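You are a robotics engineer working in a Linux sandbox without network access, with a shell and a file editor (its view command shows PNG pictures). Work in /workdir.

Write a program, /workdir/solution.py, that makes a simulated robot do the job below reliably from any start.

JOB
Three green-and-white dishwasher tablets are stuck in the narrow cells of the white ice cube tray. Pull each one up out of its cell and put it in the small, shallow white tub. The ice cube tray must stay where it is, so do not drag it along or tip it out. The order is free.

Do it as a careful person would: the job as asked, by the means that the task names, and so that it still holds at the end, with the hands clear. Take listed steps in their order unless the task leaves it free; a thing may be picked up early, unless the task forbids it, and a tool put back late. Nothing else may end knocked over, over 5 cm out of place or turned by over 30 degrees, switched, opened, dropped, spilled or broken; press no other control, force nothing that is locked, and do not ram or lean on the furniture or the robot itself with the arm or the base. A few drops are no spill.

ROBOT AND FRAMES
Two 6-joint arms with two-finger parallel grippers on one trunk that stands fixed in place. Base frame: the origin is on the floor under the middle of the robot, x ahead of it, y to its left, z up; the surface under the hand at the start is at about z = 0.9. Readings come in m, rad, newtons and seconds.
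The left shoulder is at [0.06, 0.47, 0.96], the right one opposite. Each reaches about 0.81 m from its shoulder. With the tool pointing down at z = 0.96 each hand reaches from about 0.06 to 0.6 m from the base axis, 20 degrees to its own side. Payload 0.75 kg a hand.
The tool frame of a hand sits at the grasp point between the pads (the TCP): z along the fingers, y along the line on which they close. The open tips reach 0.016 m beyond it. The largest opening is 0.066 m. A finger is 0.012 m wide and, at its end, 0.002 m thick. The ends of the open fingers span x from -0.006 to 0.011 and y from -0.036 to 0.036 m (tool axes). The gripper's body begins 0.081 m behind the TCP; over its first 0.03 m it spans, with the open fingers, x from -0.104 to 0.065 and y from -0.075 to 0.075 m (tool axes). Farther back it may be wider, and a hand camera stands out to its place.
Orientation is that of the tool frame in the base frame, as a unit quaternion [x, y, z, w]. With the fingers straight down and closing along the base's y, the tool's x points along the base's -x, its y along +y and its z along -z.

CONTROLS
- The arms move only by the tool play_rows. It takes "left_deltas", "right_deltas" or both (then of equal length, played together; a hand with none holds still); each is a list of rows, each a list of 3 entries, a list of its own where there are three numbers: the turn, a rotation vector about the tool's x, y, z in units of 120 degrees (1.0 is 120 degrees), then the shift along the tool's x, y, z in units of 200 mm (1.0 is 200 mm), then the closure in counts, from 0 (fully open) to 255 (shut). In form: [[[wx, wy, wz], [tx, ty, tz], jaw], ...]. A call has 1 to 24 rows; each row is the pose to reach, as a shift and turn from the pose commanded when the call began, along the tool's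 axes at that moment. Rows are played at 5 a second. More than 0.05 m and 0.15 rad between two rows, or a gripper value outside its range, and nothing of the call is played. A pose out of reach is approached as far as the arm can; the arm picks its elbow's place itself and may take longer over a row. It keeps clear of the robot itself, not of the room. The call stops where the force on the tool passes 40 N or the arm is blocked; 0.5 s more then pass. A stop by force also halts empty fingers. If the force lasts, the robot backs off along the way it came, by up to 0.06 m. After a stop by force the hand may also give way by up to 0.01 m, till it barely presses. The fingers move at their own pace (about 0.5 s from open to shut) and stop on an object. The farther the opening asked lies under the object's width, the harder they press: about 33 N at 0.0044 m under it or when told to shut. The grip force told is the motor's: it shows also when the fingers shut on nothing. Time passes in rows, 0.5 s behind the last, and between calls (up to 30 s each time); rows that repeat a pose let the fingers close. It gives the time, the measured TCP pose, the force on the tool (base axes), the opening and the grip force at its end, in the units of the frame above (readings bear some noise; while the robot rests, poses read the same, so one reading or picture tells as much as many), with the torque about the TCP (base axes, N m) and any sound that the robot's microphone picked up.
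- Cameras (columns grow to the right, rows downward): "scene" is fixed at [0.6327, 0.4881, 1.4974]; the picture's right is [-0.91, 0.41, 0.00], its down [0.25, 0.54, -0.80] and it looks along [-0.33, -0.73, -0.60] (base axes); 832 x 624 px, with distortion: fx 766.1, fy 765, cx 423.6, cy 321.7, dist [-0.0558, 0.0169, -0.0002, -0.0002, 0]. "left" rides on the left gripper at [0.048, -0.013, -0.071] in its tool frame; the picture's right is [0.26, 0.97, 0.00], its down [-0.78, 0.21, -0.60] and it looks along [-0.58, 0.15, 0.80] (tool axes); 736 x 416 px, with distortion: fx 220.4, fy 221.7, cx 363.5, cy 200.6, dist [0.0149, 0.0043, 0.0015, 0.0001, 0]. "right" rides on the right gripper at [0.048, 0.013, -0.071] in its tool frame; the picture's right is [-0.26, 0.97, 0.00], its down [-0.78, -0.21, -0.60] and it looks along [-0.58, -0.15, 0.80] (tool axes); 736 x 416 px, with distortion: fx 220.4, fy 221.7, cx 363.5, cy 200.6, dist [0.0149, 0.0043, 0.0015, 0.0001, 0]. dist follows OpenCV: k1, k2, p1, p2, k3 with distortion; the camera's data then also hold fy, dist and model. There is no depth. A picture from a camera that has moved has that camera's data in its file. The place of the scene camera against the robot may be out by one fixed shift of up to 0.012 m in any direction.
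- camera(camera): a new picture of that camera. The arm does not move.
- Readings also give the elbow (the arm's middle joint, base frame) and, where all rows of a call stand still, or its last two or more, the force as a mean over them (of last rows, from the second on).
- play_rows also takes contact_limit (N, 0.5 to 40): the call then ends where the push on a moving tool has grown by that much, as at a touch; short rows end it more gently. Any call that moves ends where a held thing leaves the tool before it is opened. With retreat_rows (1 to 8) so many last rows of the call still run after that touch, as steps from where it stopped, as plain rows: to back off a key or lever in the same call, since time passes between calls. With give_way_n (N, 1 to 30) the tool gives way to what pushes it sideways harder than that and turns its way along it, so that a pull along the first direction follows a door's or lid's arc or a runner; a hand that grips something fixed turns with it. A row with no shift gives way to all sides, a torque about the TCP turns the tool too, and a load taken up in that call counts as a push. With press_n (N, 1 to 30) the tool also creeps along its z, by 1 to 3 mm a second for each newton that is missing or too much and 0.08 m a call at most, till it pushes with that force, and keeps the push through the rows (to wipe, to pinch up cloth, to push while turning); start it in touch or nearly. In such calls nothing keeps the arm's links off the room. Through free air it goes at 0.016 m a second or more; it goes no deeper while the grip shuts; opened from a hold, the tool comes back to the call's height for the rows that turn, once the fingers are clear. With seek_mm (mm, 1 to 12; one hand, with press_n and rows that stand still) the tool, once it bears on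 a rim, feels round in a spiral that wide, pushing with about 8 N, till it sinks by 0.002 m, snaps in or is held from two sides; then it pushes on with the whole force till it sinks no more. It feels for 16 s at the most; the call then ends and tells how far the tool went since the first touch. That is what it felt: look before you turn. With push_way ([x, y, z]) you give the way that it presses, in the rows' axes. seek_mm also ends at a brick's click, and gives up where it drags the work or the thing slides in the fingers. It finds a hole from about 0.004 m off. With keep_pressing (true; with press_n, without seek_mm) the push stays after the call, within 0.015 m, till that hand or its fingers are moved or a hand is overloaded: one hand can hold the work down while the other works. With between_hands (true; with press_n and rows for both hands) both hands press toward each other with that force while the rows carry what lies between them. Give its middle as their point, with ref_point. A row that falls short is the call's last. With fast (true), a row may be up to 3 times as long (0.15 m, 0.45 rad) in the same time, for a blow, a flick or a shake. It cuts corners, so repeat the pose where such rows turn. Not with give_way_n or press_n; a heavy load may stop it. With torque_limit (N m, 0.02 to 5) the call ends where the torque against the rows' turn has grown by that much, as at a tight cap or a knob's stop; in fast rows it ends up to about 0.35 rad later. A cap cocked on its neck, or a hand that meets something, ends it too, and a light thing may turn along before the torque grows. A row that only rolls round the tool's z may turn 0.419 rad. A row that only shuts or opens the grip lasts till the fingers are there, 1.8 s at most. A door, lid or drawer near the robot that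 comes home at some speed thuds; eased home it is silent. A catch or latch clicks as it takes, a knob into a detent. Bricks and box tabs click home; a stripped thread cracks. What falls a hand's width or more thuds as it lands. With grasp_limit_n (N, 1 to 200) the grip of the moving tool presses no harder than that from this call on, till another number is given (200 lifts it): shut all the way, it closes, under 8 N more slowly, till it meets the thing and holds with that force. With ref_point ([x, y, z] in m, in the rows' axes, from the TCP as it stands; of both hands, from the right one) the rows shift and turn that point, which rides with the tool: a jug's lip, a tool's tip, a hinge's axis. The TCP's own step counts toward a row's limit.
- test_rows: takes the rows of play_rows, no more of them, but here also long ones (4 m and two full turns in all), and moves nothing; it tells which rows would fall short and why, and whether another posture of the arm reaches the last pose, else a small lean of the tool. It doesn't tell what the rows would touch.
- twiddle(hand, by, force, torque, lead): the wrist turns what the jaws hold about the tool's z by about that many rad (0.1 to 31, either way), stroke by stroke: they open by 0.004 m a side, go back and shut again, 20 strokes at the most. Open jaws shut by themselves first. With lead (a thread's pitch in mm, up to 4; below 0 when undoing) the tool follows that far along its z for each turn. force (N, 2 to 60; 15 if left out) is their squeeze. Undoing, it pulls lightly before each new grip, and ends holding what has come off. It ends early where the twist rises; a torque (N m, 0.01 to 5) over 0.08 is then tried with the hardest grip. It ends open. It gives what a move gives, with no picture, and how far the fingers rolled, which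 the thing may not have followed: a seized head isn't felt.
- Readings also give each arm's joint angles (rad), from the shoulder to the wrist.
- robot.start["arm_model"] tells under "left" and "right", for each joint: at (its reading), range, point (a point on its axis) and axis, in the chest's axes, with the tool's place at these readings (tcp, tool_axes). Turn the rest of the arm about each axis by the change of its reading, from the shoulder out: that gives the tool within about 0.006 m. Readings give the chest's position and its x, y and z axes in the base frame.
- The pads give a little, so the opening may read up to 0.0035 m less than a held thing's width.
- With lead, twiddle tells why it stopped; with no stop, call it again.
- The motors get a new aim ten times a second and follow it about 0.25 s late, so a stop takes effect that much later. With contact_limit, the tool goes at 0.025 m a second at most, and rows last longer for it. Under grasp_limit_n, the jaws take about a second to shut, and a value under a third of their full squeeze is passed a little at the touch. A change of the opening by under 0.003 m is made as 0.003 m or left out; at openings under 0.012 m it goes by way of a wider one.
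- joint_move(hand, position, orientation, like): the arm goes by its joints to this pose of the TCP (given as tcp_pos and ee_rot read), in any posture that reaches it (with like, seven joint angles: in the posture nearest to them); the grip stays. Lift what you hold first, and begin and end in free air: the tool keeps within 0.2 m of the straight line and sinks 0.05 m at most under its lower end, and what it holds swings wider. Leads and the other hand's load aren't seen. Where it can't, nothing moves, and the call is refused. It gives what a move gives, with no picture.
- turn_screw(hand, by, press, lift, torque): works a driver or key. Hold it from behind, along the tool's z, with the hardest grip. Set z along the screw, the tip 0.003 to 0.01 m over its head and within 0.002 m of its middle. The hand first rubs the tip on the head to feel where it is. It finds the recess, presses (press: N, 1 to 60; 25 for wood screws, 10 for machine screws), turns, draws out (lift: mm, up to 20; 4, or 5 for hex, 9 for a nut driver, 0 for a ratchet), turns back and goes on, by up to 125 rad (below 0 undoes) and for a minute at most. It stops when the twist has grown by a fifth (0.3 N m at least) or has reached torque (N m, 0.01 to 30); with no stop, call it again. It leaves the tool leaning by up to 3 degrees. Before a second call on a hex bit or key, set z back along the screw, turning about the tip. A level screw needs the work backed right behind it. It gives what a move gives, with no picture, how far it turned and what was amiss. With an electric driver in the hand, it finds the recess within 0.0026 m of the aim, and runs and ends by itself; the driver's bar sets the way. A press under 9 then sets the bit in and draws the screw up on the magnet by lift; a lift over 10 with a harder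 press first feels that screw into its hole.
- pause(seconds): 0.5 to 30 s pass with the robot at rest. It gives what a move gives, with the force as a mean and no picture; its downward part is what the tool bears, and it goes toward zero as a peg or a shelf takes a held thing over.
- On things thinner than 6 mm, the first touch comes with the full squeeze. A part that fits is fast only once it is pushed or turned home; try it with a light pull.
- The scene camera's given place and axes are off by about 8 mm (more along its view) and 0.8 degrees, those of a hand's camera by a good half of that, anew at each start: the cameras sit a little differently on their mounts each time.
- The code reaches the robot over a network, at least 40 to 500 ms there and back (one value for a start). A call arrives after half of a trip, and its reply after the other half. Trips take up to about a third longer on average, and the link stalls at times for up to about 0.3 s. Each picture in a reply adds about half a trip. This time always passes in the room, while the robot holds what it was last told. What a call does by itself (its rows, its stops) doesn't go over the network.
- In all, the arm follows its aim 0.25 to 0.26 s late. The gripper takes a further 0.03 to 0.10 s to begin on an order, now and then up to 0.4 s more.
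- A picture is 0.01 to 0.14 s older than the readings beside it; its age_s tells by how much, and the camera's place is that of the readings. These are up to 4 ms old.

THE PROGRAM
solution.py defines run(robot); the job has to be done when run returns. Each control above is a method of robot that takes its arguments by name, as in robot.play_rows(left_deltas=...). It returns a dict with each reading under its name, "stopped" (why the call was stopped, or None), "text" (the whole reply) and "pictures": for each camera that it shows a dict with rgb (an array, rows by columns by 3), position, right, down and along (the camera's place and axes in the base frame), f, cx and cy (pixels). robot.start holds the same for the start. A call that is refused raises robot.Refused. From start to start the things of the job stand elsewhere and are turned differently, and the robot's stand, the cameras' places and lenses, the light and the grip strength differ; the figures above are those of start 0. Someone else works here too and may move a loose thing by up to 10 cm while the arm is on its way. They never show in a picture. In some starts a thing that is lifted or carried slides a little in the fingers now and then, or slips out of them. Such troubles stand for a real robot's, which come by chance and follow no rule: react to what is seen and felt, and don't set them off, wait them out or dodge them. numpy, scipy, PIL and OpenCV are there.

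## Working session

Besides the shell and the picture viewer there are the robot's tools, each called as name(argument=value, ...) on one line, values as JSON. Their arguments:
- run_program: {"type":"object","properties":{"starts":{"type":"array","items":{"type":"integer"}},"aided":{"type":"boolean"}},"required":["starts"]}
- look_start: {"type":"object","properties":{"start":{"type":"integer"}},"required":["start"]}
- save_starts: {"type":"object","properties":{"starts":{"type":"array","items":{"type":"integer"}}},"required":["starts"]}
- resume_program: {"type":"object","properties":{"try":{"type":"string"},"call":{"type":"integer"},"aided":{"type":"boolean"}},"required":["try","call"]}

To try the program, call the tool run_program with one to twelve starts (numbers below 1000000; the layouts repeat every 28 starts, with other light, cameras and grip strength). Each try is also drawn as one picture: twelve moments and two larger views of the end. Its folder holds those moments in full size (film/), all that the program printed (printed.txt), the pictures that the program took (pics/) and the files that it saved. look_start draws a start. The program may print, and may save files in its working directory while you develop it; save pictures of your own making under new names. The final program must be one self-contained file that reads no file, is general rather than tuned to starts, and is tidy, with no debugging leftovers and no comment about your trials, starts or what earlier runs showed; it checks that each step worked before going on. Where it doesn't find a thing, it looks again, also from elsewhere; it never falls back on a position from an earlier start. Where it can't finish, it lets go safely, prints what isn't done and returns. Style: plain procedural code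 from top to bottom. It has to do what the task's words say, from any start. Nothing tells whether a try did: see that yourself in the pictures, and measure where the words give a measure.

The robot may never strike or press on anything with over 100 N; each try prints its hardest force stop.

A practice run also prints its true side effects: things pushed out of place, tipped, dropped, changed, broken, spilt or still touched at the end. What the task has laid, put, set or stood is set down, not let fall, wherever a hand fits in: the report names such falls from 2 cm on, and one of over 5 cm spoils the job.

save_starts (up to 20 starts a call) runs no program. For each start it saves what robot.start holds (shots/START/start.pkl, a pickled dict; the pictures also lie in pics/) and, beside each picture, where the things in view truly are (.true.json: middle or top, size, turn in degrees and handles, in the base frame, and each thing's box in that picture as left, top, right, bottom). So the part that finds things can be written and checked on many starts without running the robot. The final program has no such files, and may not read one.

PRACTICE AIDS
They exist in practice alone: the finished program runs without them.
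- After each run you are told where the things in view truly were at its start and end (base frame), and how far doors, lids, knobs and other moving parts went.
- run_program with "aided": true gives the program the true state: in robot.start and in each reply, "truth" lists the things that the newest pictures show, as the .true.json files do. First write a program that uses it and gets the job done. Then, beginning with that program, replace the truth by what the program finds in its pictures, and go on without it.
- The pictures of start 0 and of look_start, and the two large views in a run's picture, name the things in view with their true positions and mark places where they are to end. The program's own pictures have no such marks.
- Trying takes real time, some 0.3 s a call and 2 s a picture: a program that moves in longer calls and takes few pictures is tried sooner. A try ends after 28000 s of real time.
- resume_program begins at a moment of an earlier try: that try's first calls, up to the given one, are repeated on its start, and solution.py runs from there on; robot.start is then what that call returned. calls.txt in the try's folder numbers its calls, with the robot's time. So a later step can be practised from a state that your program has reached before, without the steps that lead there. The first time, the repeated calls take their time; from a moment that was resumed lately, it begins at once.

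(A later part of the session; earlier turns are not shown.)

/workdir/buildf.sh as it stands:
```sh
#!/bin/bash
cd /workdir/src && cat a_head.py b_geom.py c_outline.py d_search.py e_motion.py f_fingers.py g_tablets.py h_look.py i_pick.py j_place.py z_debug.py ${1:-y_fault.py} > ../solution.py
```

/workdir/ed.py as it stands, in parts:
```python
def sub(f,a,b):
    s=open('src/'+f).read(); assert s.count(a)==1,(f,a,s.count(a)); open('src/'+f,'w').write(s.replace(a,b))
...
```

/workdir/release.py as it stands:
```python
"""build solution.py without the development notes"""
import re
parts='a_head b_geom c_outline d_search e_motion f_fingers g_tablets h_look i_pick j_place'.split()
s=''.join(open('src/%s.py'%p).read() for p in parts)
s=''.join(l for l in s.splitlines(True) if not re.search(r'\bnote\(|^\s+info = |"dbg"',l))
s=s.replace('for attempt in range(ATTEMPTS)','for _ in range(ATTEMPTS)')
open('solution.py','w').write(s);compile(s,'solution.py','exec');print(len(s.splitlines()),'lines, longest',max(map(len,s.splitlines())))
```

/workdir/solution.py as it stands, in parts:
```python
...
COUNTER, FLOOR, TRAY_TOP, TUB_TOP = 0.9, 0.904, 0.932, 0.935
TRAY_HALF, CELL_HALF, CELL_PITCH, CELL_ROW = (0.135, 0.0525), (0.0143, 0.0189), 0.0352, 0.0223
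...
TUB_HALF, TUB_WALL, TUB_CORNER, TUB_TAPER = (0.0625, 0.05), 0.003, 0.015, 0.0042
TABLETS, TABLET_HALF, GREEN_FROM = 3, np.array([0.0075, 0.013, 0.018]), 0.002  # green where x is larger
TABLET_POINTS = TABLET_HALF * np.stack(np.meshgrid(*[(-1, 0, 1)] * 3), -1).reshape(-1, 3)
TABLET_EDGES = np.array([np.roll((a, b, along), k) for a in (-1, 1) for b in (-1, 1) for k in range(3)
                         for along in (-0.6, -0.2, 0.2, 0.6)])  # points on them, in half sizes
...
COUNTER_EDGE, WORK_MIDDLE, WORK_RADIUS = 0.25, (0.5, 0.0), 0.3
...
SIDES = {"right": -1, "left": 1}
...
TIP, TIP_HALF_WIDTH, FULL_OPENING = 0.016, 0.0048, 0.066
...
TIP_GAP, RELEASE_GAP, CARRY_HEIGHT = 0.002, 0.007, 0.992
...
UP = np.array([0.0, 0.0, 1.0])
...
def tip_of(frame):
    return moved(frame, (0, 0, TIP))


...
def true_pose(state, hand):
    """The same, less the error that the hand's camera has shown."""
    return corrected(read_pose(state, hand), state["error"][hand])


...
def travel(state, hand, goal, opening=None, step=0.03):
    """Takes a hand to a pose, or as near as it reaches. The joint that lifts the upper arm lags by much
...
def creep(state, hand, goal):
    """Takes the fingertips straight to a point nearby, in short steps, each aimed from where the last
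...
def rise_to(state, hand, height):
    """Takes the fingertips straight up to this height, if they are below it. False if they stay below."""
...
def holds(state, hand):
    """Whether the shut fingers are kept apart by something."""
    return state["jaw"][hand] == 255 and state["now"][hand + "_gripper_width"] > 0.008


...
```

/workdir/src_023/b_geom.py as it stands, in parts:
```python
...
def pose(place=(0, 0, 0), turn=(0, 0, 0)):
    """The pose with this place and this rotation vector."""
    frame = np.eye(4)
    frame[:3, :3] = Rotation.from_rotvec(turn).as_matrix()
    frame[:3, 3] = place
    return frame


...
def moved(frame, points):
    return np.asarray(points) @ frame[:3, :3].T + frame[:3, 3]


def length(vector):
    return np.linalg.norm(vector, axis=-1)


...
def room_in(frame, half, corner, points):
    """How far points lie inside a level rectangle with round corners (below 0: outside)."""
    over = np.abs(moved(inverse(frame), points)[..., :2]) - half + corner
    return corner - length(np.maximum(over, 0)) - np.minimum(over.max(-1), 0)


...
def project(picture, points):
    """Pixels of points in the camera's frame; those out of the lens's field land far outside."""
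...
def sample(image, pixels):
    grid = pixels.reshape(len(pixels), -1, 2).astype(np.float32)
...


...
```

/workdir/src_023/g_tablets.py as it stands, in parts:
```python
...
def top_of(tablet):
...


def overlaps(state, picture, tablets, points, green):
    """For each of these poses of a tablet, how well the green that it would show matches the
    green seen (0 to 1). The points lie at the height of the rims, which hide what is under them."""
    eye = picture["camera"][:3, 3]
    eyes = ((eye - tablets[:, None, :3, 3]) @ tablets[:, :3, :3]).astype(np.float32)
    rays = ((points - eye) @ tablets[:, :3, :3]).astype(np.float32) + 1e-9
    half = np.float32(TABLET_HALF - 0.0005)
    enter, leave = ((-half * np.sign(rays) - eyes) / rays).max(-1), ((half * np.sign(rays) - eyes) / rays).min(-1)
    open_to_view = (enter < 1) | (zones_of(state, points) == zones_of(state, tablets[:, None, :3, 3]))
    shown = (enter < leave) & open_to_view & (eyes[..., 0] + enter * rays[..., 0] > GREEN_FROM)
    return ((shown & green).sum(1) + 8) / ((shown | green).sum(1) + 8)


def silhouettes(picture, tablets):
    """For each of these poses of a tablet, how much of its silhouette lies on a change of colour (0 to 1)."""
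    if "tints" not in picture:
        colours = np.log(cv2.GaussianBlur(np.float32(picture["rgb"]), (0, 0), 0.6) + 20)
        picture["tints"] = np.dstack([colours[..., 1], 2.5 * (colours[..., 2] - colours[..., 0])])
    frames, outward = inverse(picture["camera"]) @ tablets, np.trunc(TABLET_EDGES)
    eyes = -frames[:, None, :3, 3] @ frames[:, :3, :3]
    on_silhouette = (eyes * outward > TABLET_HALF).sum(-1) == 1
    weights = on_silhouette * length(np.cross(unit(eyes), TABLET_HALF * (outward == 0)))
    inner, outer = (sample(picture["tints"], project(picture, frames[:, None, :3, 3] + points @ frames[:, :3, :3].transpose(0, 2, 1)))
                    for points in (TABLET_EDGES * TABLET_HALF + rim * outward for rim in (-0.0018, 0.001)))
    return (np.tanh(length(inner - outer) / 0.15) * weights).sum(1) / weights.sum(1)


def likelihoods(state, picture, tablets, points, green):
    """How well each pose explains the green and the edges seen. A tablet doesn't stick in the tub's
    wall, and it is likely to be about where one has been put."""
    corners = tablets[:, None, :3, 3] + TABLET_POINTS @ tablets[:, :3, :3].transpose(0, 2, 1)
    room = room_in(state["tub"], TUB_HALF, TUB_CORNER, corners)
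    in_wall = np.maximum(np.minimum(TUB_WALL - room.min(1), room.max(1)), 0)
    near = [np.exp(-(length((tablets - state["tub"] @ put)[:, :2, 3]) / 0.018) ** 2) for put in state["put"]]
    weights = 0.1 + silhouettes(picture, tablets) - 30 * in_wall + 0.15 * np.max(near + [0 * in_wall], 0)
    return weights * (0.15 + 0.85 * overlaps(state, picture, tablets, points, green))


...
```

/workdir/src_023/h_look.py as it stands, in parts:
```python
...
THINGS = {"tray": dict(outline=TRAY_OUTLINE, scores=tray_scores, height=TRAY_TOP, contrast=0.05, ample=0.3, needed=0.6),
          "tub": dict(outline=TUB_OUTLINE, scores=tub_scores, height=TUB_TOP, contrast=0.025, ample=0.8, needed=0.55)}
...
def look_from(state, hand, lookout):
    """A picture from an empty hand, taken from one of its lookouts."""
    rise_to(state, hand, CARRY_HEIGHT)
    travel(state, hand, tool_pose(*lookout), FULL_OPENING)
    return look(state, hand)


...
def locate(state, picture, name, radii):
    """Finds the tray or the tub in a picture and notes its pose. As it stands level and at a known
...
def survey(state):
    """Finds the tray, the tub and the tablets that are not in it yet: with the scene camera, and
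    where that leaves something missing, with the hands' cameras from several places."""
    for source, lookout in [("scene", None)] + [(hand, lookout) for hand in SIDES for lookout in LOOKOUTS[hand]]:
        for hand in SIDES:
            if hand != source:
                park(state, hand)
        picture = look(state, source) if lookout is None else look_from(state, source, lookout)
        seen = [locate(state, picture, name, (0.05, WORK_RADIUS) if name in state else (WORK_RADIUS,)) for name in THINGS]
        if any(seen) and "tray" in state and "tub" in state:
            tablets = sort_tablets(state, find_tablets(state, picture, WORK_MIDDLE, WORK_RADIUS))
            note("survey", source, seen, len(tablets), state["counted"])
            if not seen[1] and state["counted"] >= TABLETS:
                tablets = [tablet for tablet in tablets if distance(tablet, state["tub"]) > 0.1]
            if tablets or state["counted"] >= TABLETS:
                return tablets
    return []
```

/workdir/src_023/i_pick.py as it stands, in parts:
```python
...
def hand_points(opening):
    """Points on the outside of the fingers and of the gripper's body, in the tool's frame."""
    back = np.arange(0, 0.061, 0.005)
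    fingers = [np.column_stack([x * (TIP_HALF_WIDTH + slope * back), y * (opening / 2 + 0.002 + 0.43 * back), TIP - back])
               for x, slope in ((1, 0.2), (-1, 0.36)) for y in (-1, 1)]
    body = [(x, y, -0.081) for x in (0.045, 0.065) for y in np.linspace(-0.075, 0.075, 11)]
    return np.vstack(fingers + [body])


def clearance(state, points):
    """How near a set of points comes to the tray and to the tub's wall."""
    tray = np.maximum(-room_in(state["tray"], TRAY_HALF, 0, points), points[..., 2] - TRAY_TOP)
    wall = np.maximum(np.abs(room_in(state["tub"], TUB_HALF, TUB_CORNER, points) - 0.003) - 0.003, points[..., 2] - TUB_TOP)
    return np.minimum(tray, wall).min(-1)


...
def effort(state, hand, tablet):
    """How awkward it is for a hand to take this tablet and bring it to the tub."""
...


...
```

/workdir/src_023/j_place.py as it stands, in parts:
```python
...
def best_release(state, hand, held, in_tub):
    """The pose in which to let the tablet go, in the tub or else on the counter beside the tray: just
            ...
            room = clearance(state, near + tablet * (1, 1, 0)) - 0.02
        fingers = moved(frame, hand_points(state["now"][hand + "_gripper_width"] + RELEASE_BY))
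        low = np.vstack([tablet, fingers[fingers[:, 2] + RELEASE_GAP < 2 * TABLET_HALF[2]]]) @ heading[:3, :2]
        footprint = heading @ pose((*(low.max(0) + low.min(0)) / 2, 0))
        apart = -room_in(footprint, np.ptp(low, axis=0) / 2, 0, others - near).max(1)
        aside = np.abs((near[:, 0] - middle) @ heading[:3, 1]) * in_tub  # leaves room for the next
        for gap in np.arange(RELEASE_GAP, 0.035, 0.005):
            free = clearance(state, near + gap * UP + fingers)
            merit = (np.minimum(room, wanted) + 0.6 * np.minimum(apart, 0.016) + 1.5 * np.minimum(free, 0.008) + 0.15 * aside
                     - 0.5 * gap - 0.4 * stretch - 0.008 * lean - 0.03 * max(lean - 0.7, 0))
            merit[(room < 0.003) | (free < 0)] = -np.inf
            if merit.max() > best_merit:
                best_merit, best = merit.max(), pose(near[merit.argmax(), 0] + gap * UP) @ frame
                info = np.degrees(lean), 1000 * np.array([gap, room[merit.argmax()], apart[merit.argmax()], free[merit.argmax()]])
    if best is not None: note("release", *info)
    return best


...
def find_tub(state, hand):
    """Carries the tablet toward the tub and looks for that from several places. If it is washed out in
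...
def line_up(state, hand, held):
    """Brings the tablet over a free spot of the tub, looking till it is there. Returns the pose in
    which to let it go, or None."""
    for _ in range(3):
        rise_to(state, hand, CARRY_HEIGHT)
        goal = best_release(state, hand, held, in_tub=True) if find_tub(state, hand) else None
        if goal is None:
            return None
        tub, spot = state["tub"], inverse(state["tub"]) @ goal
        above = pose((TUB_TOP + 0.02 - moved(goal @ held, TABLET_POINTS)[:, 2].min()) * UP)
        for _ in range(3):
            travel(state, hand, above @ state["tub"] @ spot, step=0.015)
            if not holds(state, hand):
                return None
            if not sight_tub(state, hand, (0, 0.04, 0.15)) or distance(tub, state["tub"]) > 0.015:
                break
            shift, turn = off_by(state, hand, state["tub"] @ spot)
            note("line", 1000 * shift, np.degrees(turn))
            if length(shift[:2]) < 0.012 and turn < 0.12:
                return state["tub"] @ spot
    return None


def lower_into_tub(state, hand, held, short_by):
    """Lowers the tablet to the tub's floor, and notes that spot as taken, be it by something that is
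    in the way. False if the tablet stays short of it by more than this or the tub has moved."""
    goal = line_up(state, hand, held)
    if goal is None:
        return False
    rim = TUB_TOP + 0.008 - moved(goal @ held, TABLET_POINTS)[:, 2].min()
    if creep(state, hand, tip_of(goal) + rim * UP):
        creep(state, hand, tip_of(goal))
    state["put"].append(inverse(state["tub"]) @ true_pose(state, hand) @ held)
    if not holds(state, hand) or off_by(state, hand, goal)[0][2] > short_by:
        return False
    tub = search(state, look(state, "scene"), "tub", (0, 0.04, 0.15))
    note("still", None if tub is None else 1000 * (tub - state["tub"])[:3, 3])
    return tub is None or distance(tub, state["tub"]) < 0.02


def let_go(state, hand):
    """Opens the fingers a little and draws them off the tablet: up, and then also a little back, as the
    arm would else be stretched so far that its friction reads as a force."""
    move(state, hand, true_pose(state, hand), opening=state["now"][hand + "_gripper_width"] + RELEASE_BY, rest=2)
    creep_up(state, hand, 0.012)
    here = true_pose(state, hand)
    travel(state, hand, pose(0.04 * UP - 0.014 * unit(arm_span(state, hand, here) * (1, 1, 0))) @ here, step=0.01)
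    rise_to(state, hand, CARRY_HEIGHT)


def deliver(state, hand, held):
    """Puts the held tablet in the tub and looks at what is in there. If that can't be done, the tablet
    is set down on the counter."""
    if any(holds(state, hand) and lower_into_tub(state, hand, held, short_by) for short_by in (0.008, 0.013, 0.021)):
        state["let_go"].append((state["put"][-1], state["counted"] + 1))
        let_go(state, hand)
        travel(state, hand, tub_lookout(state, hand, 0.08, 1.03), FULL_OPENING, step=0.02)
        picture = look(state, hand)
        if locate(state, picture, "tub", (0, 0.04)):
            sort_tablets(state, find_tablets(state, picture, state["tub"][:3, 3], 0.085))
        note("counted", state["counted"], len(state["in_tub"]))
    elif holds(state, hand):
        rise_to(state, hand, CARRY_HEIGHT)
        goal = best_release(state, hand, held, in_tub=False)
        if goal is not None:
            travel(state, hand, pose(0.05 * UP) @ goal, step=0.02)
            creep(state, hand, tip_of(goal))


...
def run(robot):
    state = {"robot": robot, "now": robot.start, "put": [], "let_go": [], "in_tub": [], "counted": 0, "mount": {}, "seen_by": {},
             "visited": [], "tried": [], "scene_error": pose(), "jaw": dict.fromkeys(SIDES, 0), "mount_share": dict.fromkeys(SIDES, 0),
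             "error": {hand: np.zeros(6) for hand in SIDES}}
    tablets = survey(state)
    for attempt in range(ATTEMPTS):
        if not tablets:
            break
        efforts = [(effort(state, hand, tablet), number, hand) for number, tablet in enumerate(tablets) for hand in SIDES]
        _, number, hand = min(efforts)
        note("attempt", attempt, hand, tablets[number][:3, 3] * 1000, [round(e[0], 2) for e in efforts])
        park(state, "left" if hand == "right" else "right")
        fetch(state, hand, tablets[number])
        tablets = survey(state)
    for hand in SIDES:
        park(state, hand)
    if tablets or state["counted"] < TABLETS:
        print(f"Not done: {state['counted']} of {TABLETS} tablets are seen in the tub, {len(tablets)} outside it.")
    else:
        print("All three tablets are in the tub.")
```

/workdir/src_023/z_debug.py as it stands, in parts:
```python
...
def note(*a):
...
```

```bash
cd /workdir && python3 - <<'EOF'
from ed import *
sub('g_tablets.py','''    inner, outer = (sample(picture["tints"], project(picture, frames[:, None, :3, 3] + points @ frames[:, :3, :3].transpose(0, 2, 1)))
                    for points in (TABLET_EDGES * TABLET_HALF + rim * outward for rim in (-0.0018, 0.001)))
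''','''    rings = [moved_by_each(frames, TABLET_EDGES * TABLET_HALF + rim * outward) for rim in (-0.0018, 0.001)]
    inner, outer = (sample(picture["tints"], project(picture, ring)) for ring in rings)
''')
sub('g_tablets.py','''    corners = tablets[:, None, :3, 3] + TABLET_POINTS @ tablets[:, :3, :3].transpose(0, 2, 1)
    room = room_in(state["tub"], TUB_HALF, TUB_CORNER, corners)
''','''    room = room_in(state["tub"], TUB_HALF, TUB_CORNER, moved_by_each(tablets, TABLET_POINTS))
''')
sub('b_geom.py','''def length(vector):''','''def moved_by_each(frames, points):
    return frames[:, None, :3, 3] + points @ frames[:, :3, :3].transpose(0, 2, 1)


def length(vector):''')
sub('g_tablets.py','''def overlaps(''','''def bottom_of(tablet):
    return 2 * tablet[2, 3] - top_of(tablet)


def overlaps(''')
sub('h_look.py','''        seen = [locate(state, picture, name, (0.05, WORK_RADIUS) if name in state else (WORK_RADIUS,)) for name in THINGS]
''','''        seen = [locate(state, picture, name, (0.05, WORK_RADIUS) if name in state else (WORK_RADIUS,))
                for name in THINGS]
''')
sub('i_pick.py','''    fingers = [np.column_stack([x * (TIP_HALF_WIDTH + slope * back), y * (opening / 2 + 0.002 + 0.43 * back), TIP - back])
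''','''    outside = opening / 2 + 0.002 + 0.43 * back
    fingers = [np.column_stack([x * (TIP_HALF_WIDTH + slope * back), y * outside, TIP - back])
''')
sub('i_pick.py','''    tray = np.maximum(-room_in(state["tray"], TRAY_HALF, 0, points), points[..., 2] - TRAY_TOP)
    wall = np.maximum(np.abs(room_in(state["tub"], TUB_HALF, TUB_CORNER, points) - 0.003) - 0.003, points[..., 2] - TUB_TOP)
    return np.minimum(tray, wall).min(-1)
''','''    tray = -room_in(state["tray"], TRAY_HALF, 0, points)
    wall = np.abs(room_in(state["tub"], TUB_HALF, TUB_CORNER, points) - TUB_WALL) - TUB_WALL
    return np.minimum(np.maximum(tray, points[..., 2] - TRAY_TOP), np.maximum(wall, points[..., 2] - TUB_TOP)).min(-1)
''')
sub('j_place.py','''            merit = (np.minimum(room, wanted) + 0.6 * np.minimum(apart, 0.016) + 1.5 * np.minimum(free, 0.008) + 0.15 * aside
                     - 0.5 * gap''','''            merit = (np.minimum(room, wanted) + 0.6 * np.minimum(apart, 0.016) + 1.5 * np.minimum(free, 0.008)
                     + 0.15 * aside - 0.5 * gap''')
sub('j_place.py','''        rise_to(state, hand, CARRY_HEIGHT)
        goal = best_release(state, hand, held, in_tub=True) if find_tub(state, hand) else None
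        if goal is None:
''','''        if not (rise_to(state, hand, CARRY_HEIGHT) and find_tub(state, hand)):
            return None
        goal = best_release(state, hand, held, in_tub=True)
        if goal is None:
''')
sub('j_place.py','''TUB_TOP + 0.02 - moved(goal @ held, TABLET_POINTS)[:, 2].min()''','''TUB_TOP + 0.02 - bottom_of(goal @ held)''')
sub('j_place.py','''TUB_TOP + 0.008 - moved(goal @ held, TABLET_POINTS)[:, 2].min()''','''TUB_TOP + 0.008 - bottom_of(goal @ held)''')
sub('j_place.py','''    elif holds(state, hand):
        rise_to(state, hand, CARRY_HEIGHT)
        goal = best_release(state, hand, held, in_tub=False)
        if goal is not None:
            travel(state, hand, pose(0.05 * UP) @ goal, step=0.02)
            creep(state, hand, tip_of(goal))
''','''    elif holds(state, hand):
        lower_onto_counter(state, hand, held)
''')
sub('j_place.py','''def let_go(state, hand):''','''def lower_onto_counter(state, hand, held):
    """Lowers the tablet to the counter beside the tray or, if that is out of reach, to what is under it."""
    rise_to(state, hand, CARRY_HEIGHT)
    goal, here = best_release(state, hand, held, in_tub=False), true_pose(state, hand)
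    if goal is None:
        goal = pose((FLOOR - bottom_of(here @ held)) * UP) @ here
    travel(state, hand, pose(0.05 * UP) @ goal, step=0.02)
    creep(state, hand, tip_of(goal))


def let_go(state, hand):''')
sub('j_place.py','''    state = {"robot": robot, "now": robot.start, "put": [], "let_go": [], "in_tub": [], "counted": 0, "mount": {}, "seen_by": {},
             "visited": [], "tried": [], "scene_error": pose(), "jaw": dict.fromkeys(SIDES, 0), "mount_share": dict.fromkeys(SIDES, 0),
             "error": {hand: np.zeros(6) for hand in SIDES}}
''','''    state = {
        "robot": robot, "now": robot.start, "jaw": dict.fromkeys(SIDES, 0),  # the last readings and grip orders
        "error": {hand: np.zeros(6) for hand in SIDES}, "scene_error": pose(),  # of the hands and the scene camera
        "mount": {}, "mount_share": dict.fromkeys(SIDES, 0), "visited": [],  # the cameras' places on the hands
        "seen_by": {},  # the camera that last saw "tray" and "tub", whose poses are added when they are found
        "tried": [], "put": [], "let_go": [], "in_tub": [], "counted": 0,  # what has become of the tablets
    }
''')
sub('j_place.py','''        efforts = [(effort(state, hand, tablet), number, hand) for number, tablet in enumerate(tablets) for hand in SIDES]
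        _, number, hand = min(efforts)
        note("attempt", attempt, hand, tablets[number][:3, 3] * 1000, [round(e[0], 2) for e in efforts])
''','''        _, number, hand = min((effort(state, hand, tablet), number, hand)
                              for number, tablet in enumerate(tablets) for hand in SIDES)
        note("attempt", attempt, hand, tablets[number][:3, 3] * 1000)
''')
sub('j_place.py','''    """Opens the fingers a little and draws them off the tablet: up, and then also a little back, as the
    arm would else be stretched so far that its friction reads as a force."""''','''    """Opens the fingers a little and draws them off the tablet: up, and then also a little back, as in a
    fully stretched arm the joints' friction reads as a large force."""''')
EOF
./build.sh && python3 release.py && sed -n '/^def line_up/,$p' solution.py; grep -n -i "note\b\|dbg\|truth\|start [0-9]\|trial\|open(" solution.py
```

```text
1117 lines, longest 120
def line_up(state, hand, held):
    """Brings the tablet over a free spot of the tub, looking till it is there. Returns the pose in
    which to let it go, or None."""
    for _ in range(3):
        if not (rise_to(state, hand, CARRY_HEIGHT) and find_tub(state, hand)):
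            return None
        goal = best_release(state, hand, held, in_tub=True)
        if goal is None:
            return None
        tub, spot = state["tub"], inverse(state["tub"]) @ goal
        above = pose((TUB_TOP + 0.02 - bottom_of(goal @ held)) * UP)
        for _ in range(3):
            travel(state, hand, above @ state["tub"] @ spot, step=0.015)
            if not holds(state, hand):
                return None
            if not sight_tub(state, hand, (0, 0.04, 0.15)) or distance(tub, state["tub"]) > 0.015:
                break
            shift, turn = off_by(state, hand, state["tub"] @ spot)
            if length(shift[:2]) < 0.012 and turn < 0.12:
                return state["tub"] @ spot
    return None


def lower_into_tub(state, hand, held, short_by):
    """Lowers the tablet to the tub's floor, and notes that spot as taken, be it by something that is
    in the way. False if the tablet stays short of it by more than this or the tub has moved."""
    goal = line_up(state, hand, held)
    if goal is None:
        return False
    rim = TUB_TOP + 0.008 - bottom_of(goal @ held)
    if creep(state, hand, tip_of(goal) + rim * UP):
        creep(state, hand, tip_of(goal))
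    state["put"].append(inverse(state["tub"]) @ true_pose(state, hand) @ held)
    if not holds(state, hand) or off_by(state, hand, goal)[0][2] > short_by:
        return False
    tub = search(state, look(state, "scene"), "tub", (0, 0.04, 0.15))
    return tub is None or distance(tub, state["tub"]) < 0.02


def lower_onto_counter(state, hand, held):
    """Lowers the tablet to the counter beside the tray or, if that is out of reach, to what is under it."""
    rise_to(state, hand, CARRY_HEIGHT)
    goal, here = best_release(state, hand, held, in_tub=False), true_pose(state, hand)
    if goal is None:
        goal = pose((FLOOR - bottom_of(here @ held)) * UP) @ here
    travel(state, hand, pose(0.05 * UP) @ goal, step=0.02)
    creep(state, hand, tip_of(goal))


def let_go(state, hand):
    """Opens the fingers a little and draws them off the tablet: up, and then also a little back, as in a
    fully stretched arm the joints' friction reads as a large force."""
    move(state, hand, true_pose(state, hand), opening=state["now"][hand + "_gripper_width"] + RELEASE_BY, rest=2)
    creep_up(state, hand, 0.012)
    here = true_pose(state, hand)
    travel(state, hand, pose(0.04 * UP - 0.014 * unit(arm_span(state, hand, here) * (1, 1, 0))) @ here, step=0.01)
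    rise_to(state, hand, CARRY_HEIGHT)


def deliver(state, hand, held):
    """Puts the held tablet in the tub and looks at what is in there. If that can't be done, the tablet
    is set down on the counter."""
    if any(holds(state, hand) and lower_into_tub(state, hand, held, short_by) for short_by in (0.008, 0.013, 0.021)):
        state["let_go"].append((state["put"][-1], state["counted"] + 1))
        let_go(state, hand)
        travel(state, hand, tub_lookout(state, hand, 0.08, 1.03), FULL_OPENING, step=0.02)
        picture = look(state, hand)
        if locate(state, picture, "tub", (0, 0.04)):
            sort_tablets(state, find_tablets(state, picture, state["tub"][:3, 3], 0.085))
    elif holds(state, hand):
        lower_onto_counter(state, hand, held)


# ---------------------------------------------------------------- the job

def fetch(state, hand, tablet):
    """One attempt to bring a tablet to the tub, step by step as long as the steps work. It ends with open fingers."""
    attempt = hand, best_grip(state, hand, tablet)[1], tablet
    tablet = hover(state, hand, tablet)
    tablet = None if tablet is None else close_in(state, hand, tablet)
    held = None if tablet is None else pull_out(state, hand, tablet)
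    if held is None:
        state["tried"].append(attempt)
    else:
        deliver(state, hand, held)
    if state["jaw"][hand] == 255:
        let_go(state, hand)


def run(robot):
    state = {
        "robot": robot, "now": robot.start, "jaw": dict.fromkeys(SIDES, 0),  # the last readings and grip orders
        "error": {hand: np.zeros(6) for hand in SIDES}, "scene_error": pose(),  # of the hands and the scene camera
        "mount": {}, "mount_share": dict.fromkeys(SIDES, 0), "visited": [],  # the cameras' places on the hands
        "seen_by": {},  # the camera that last saw "tray" and "tub", whose poses are added when they are found
        "tried": [], "put": [], "let_go": [], "in_tub": [], "counted": 0,  # what has become of the tablets
    }
    tablets = survey(state)
    for _ in range(ATTEMPTS):
        if not tablets:
            break
        _, number, hand = min((effort(state, hand, tablet), number, hand)
                              for number, tablet in enumerate(tablets) for hand in SIDES)
        park(state, "left" if hand == "right" else "right")
        fetch(state, hand, tablets[number])
        tablets = survey(state)
    for hand in SIDES:
        park(state, hand)
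    if tablets or state["counted"] < TABLETS:
        print(f"Not done: {state['counted']} of {TABLETS} tablets are seen in the tub, {len(tablets)} outside it.")
    else:
        print("All three tablets are in the tub.")
579:            trials = tablets.copy()
580:            trials[:, :3, :3] = pose(turn=0.05 * change[2] * UP)[:3, :3] @ tablets[:, :3, :3]
581:            trials[:, :2, 3] += 0.001 * change[:2]
582:            trial_scores = score(trials)
583:            better = trial_scores > scores
584:            tablets[better], scores[better] = trials[better], trial_scores[better]
```

```bash
cd /workdir && sed -i 's/trial_scores/nudged_scores/g; s/\btrials\b/nudged/g' src/g_tablets.py && ./build.sh && python3 release.py && grep -c -i "trial" solution.py; md5sum solution.py; cp solution.py release_v1.py
```

```text
1117 lines, longest 120
0
eecb5022ec01ea339402b59077bf62d4  solution.py
```

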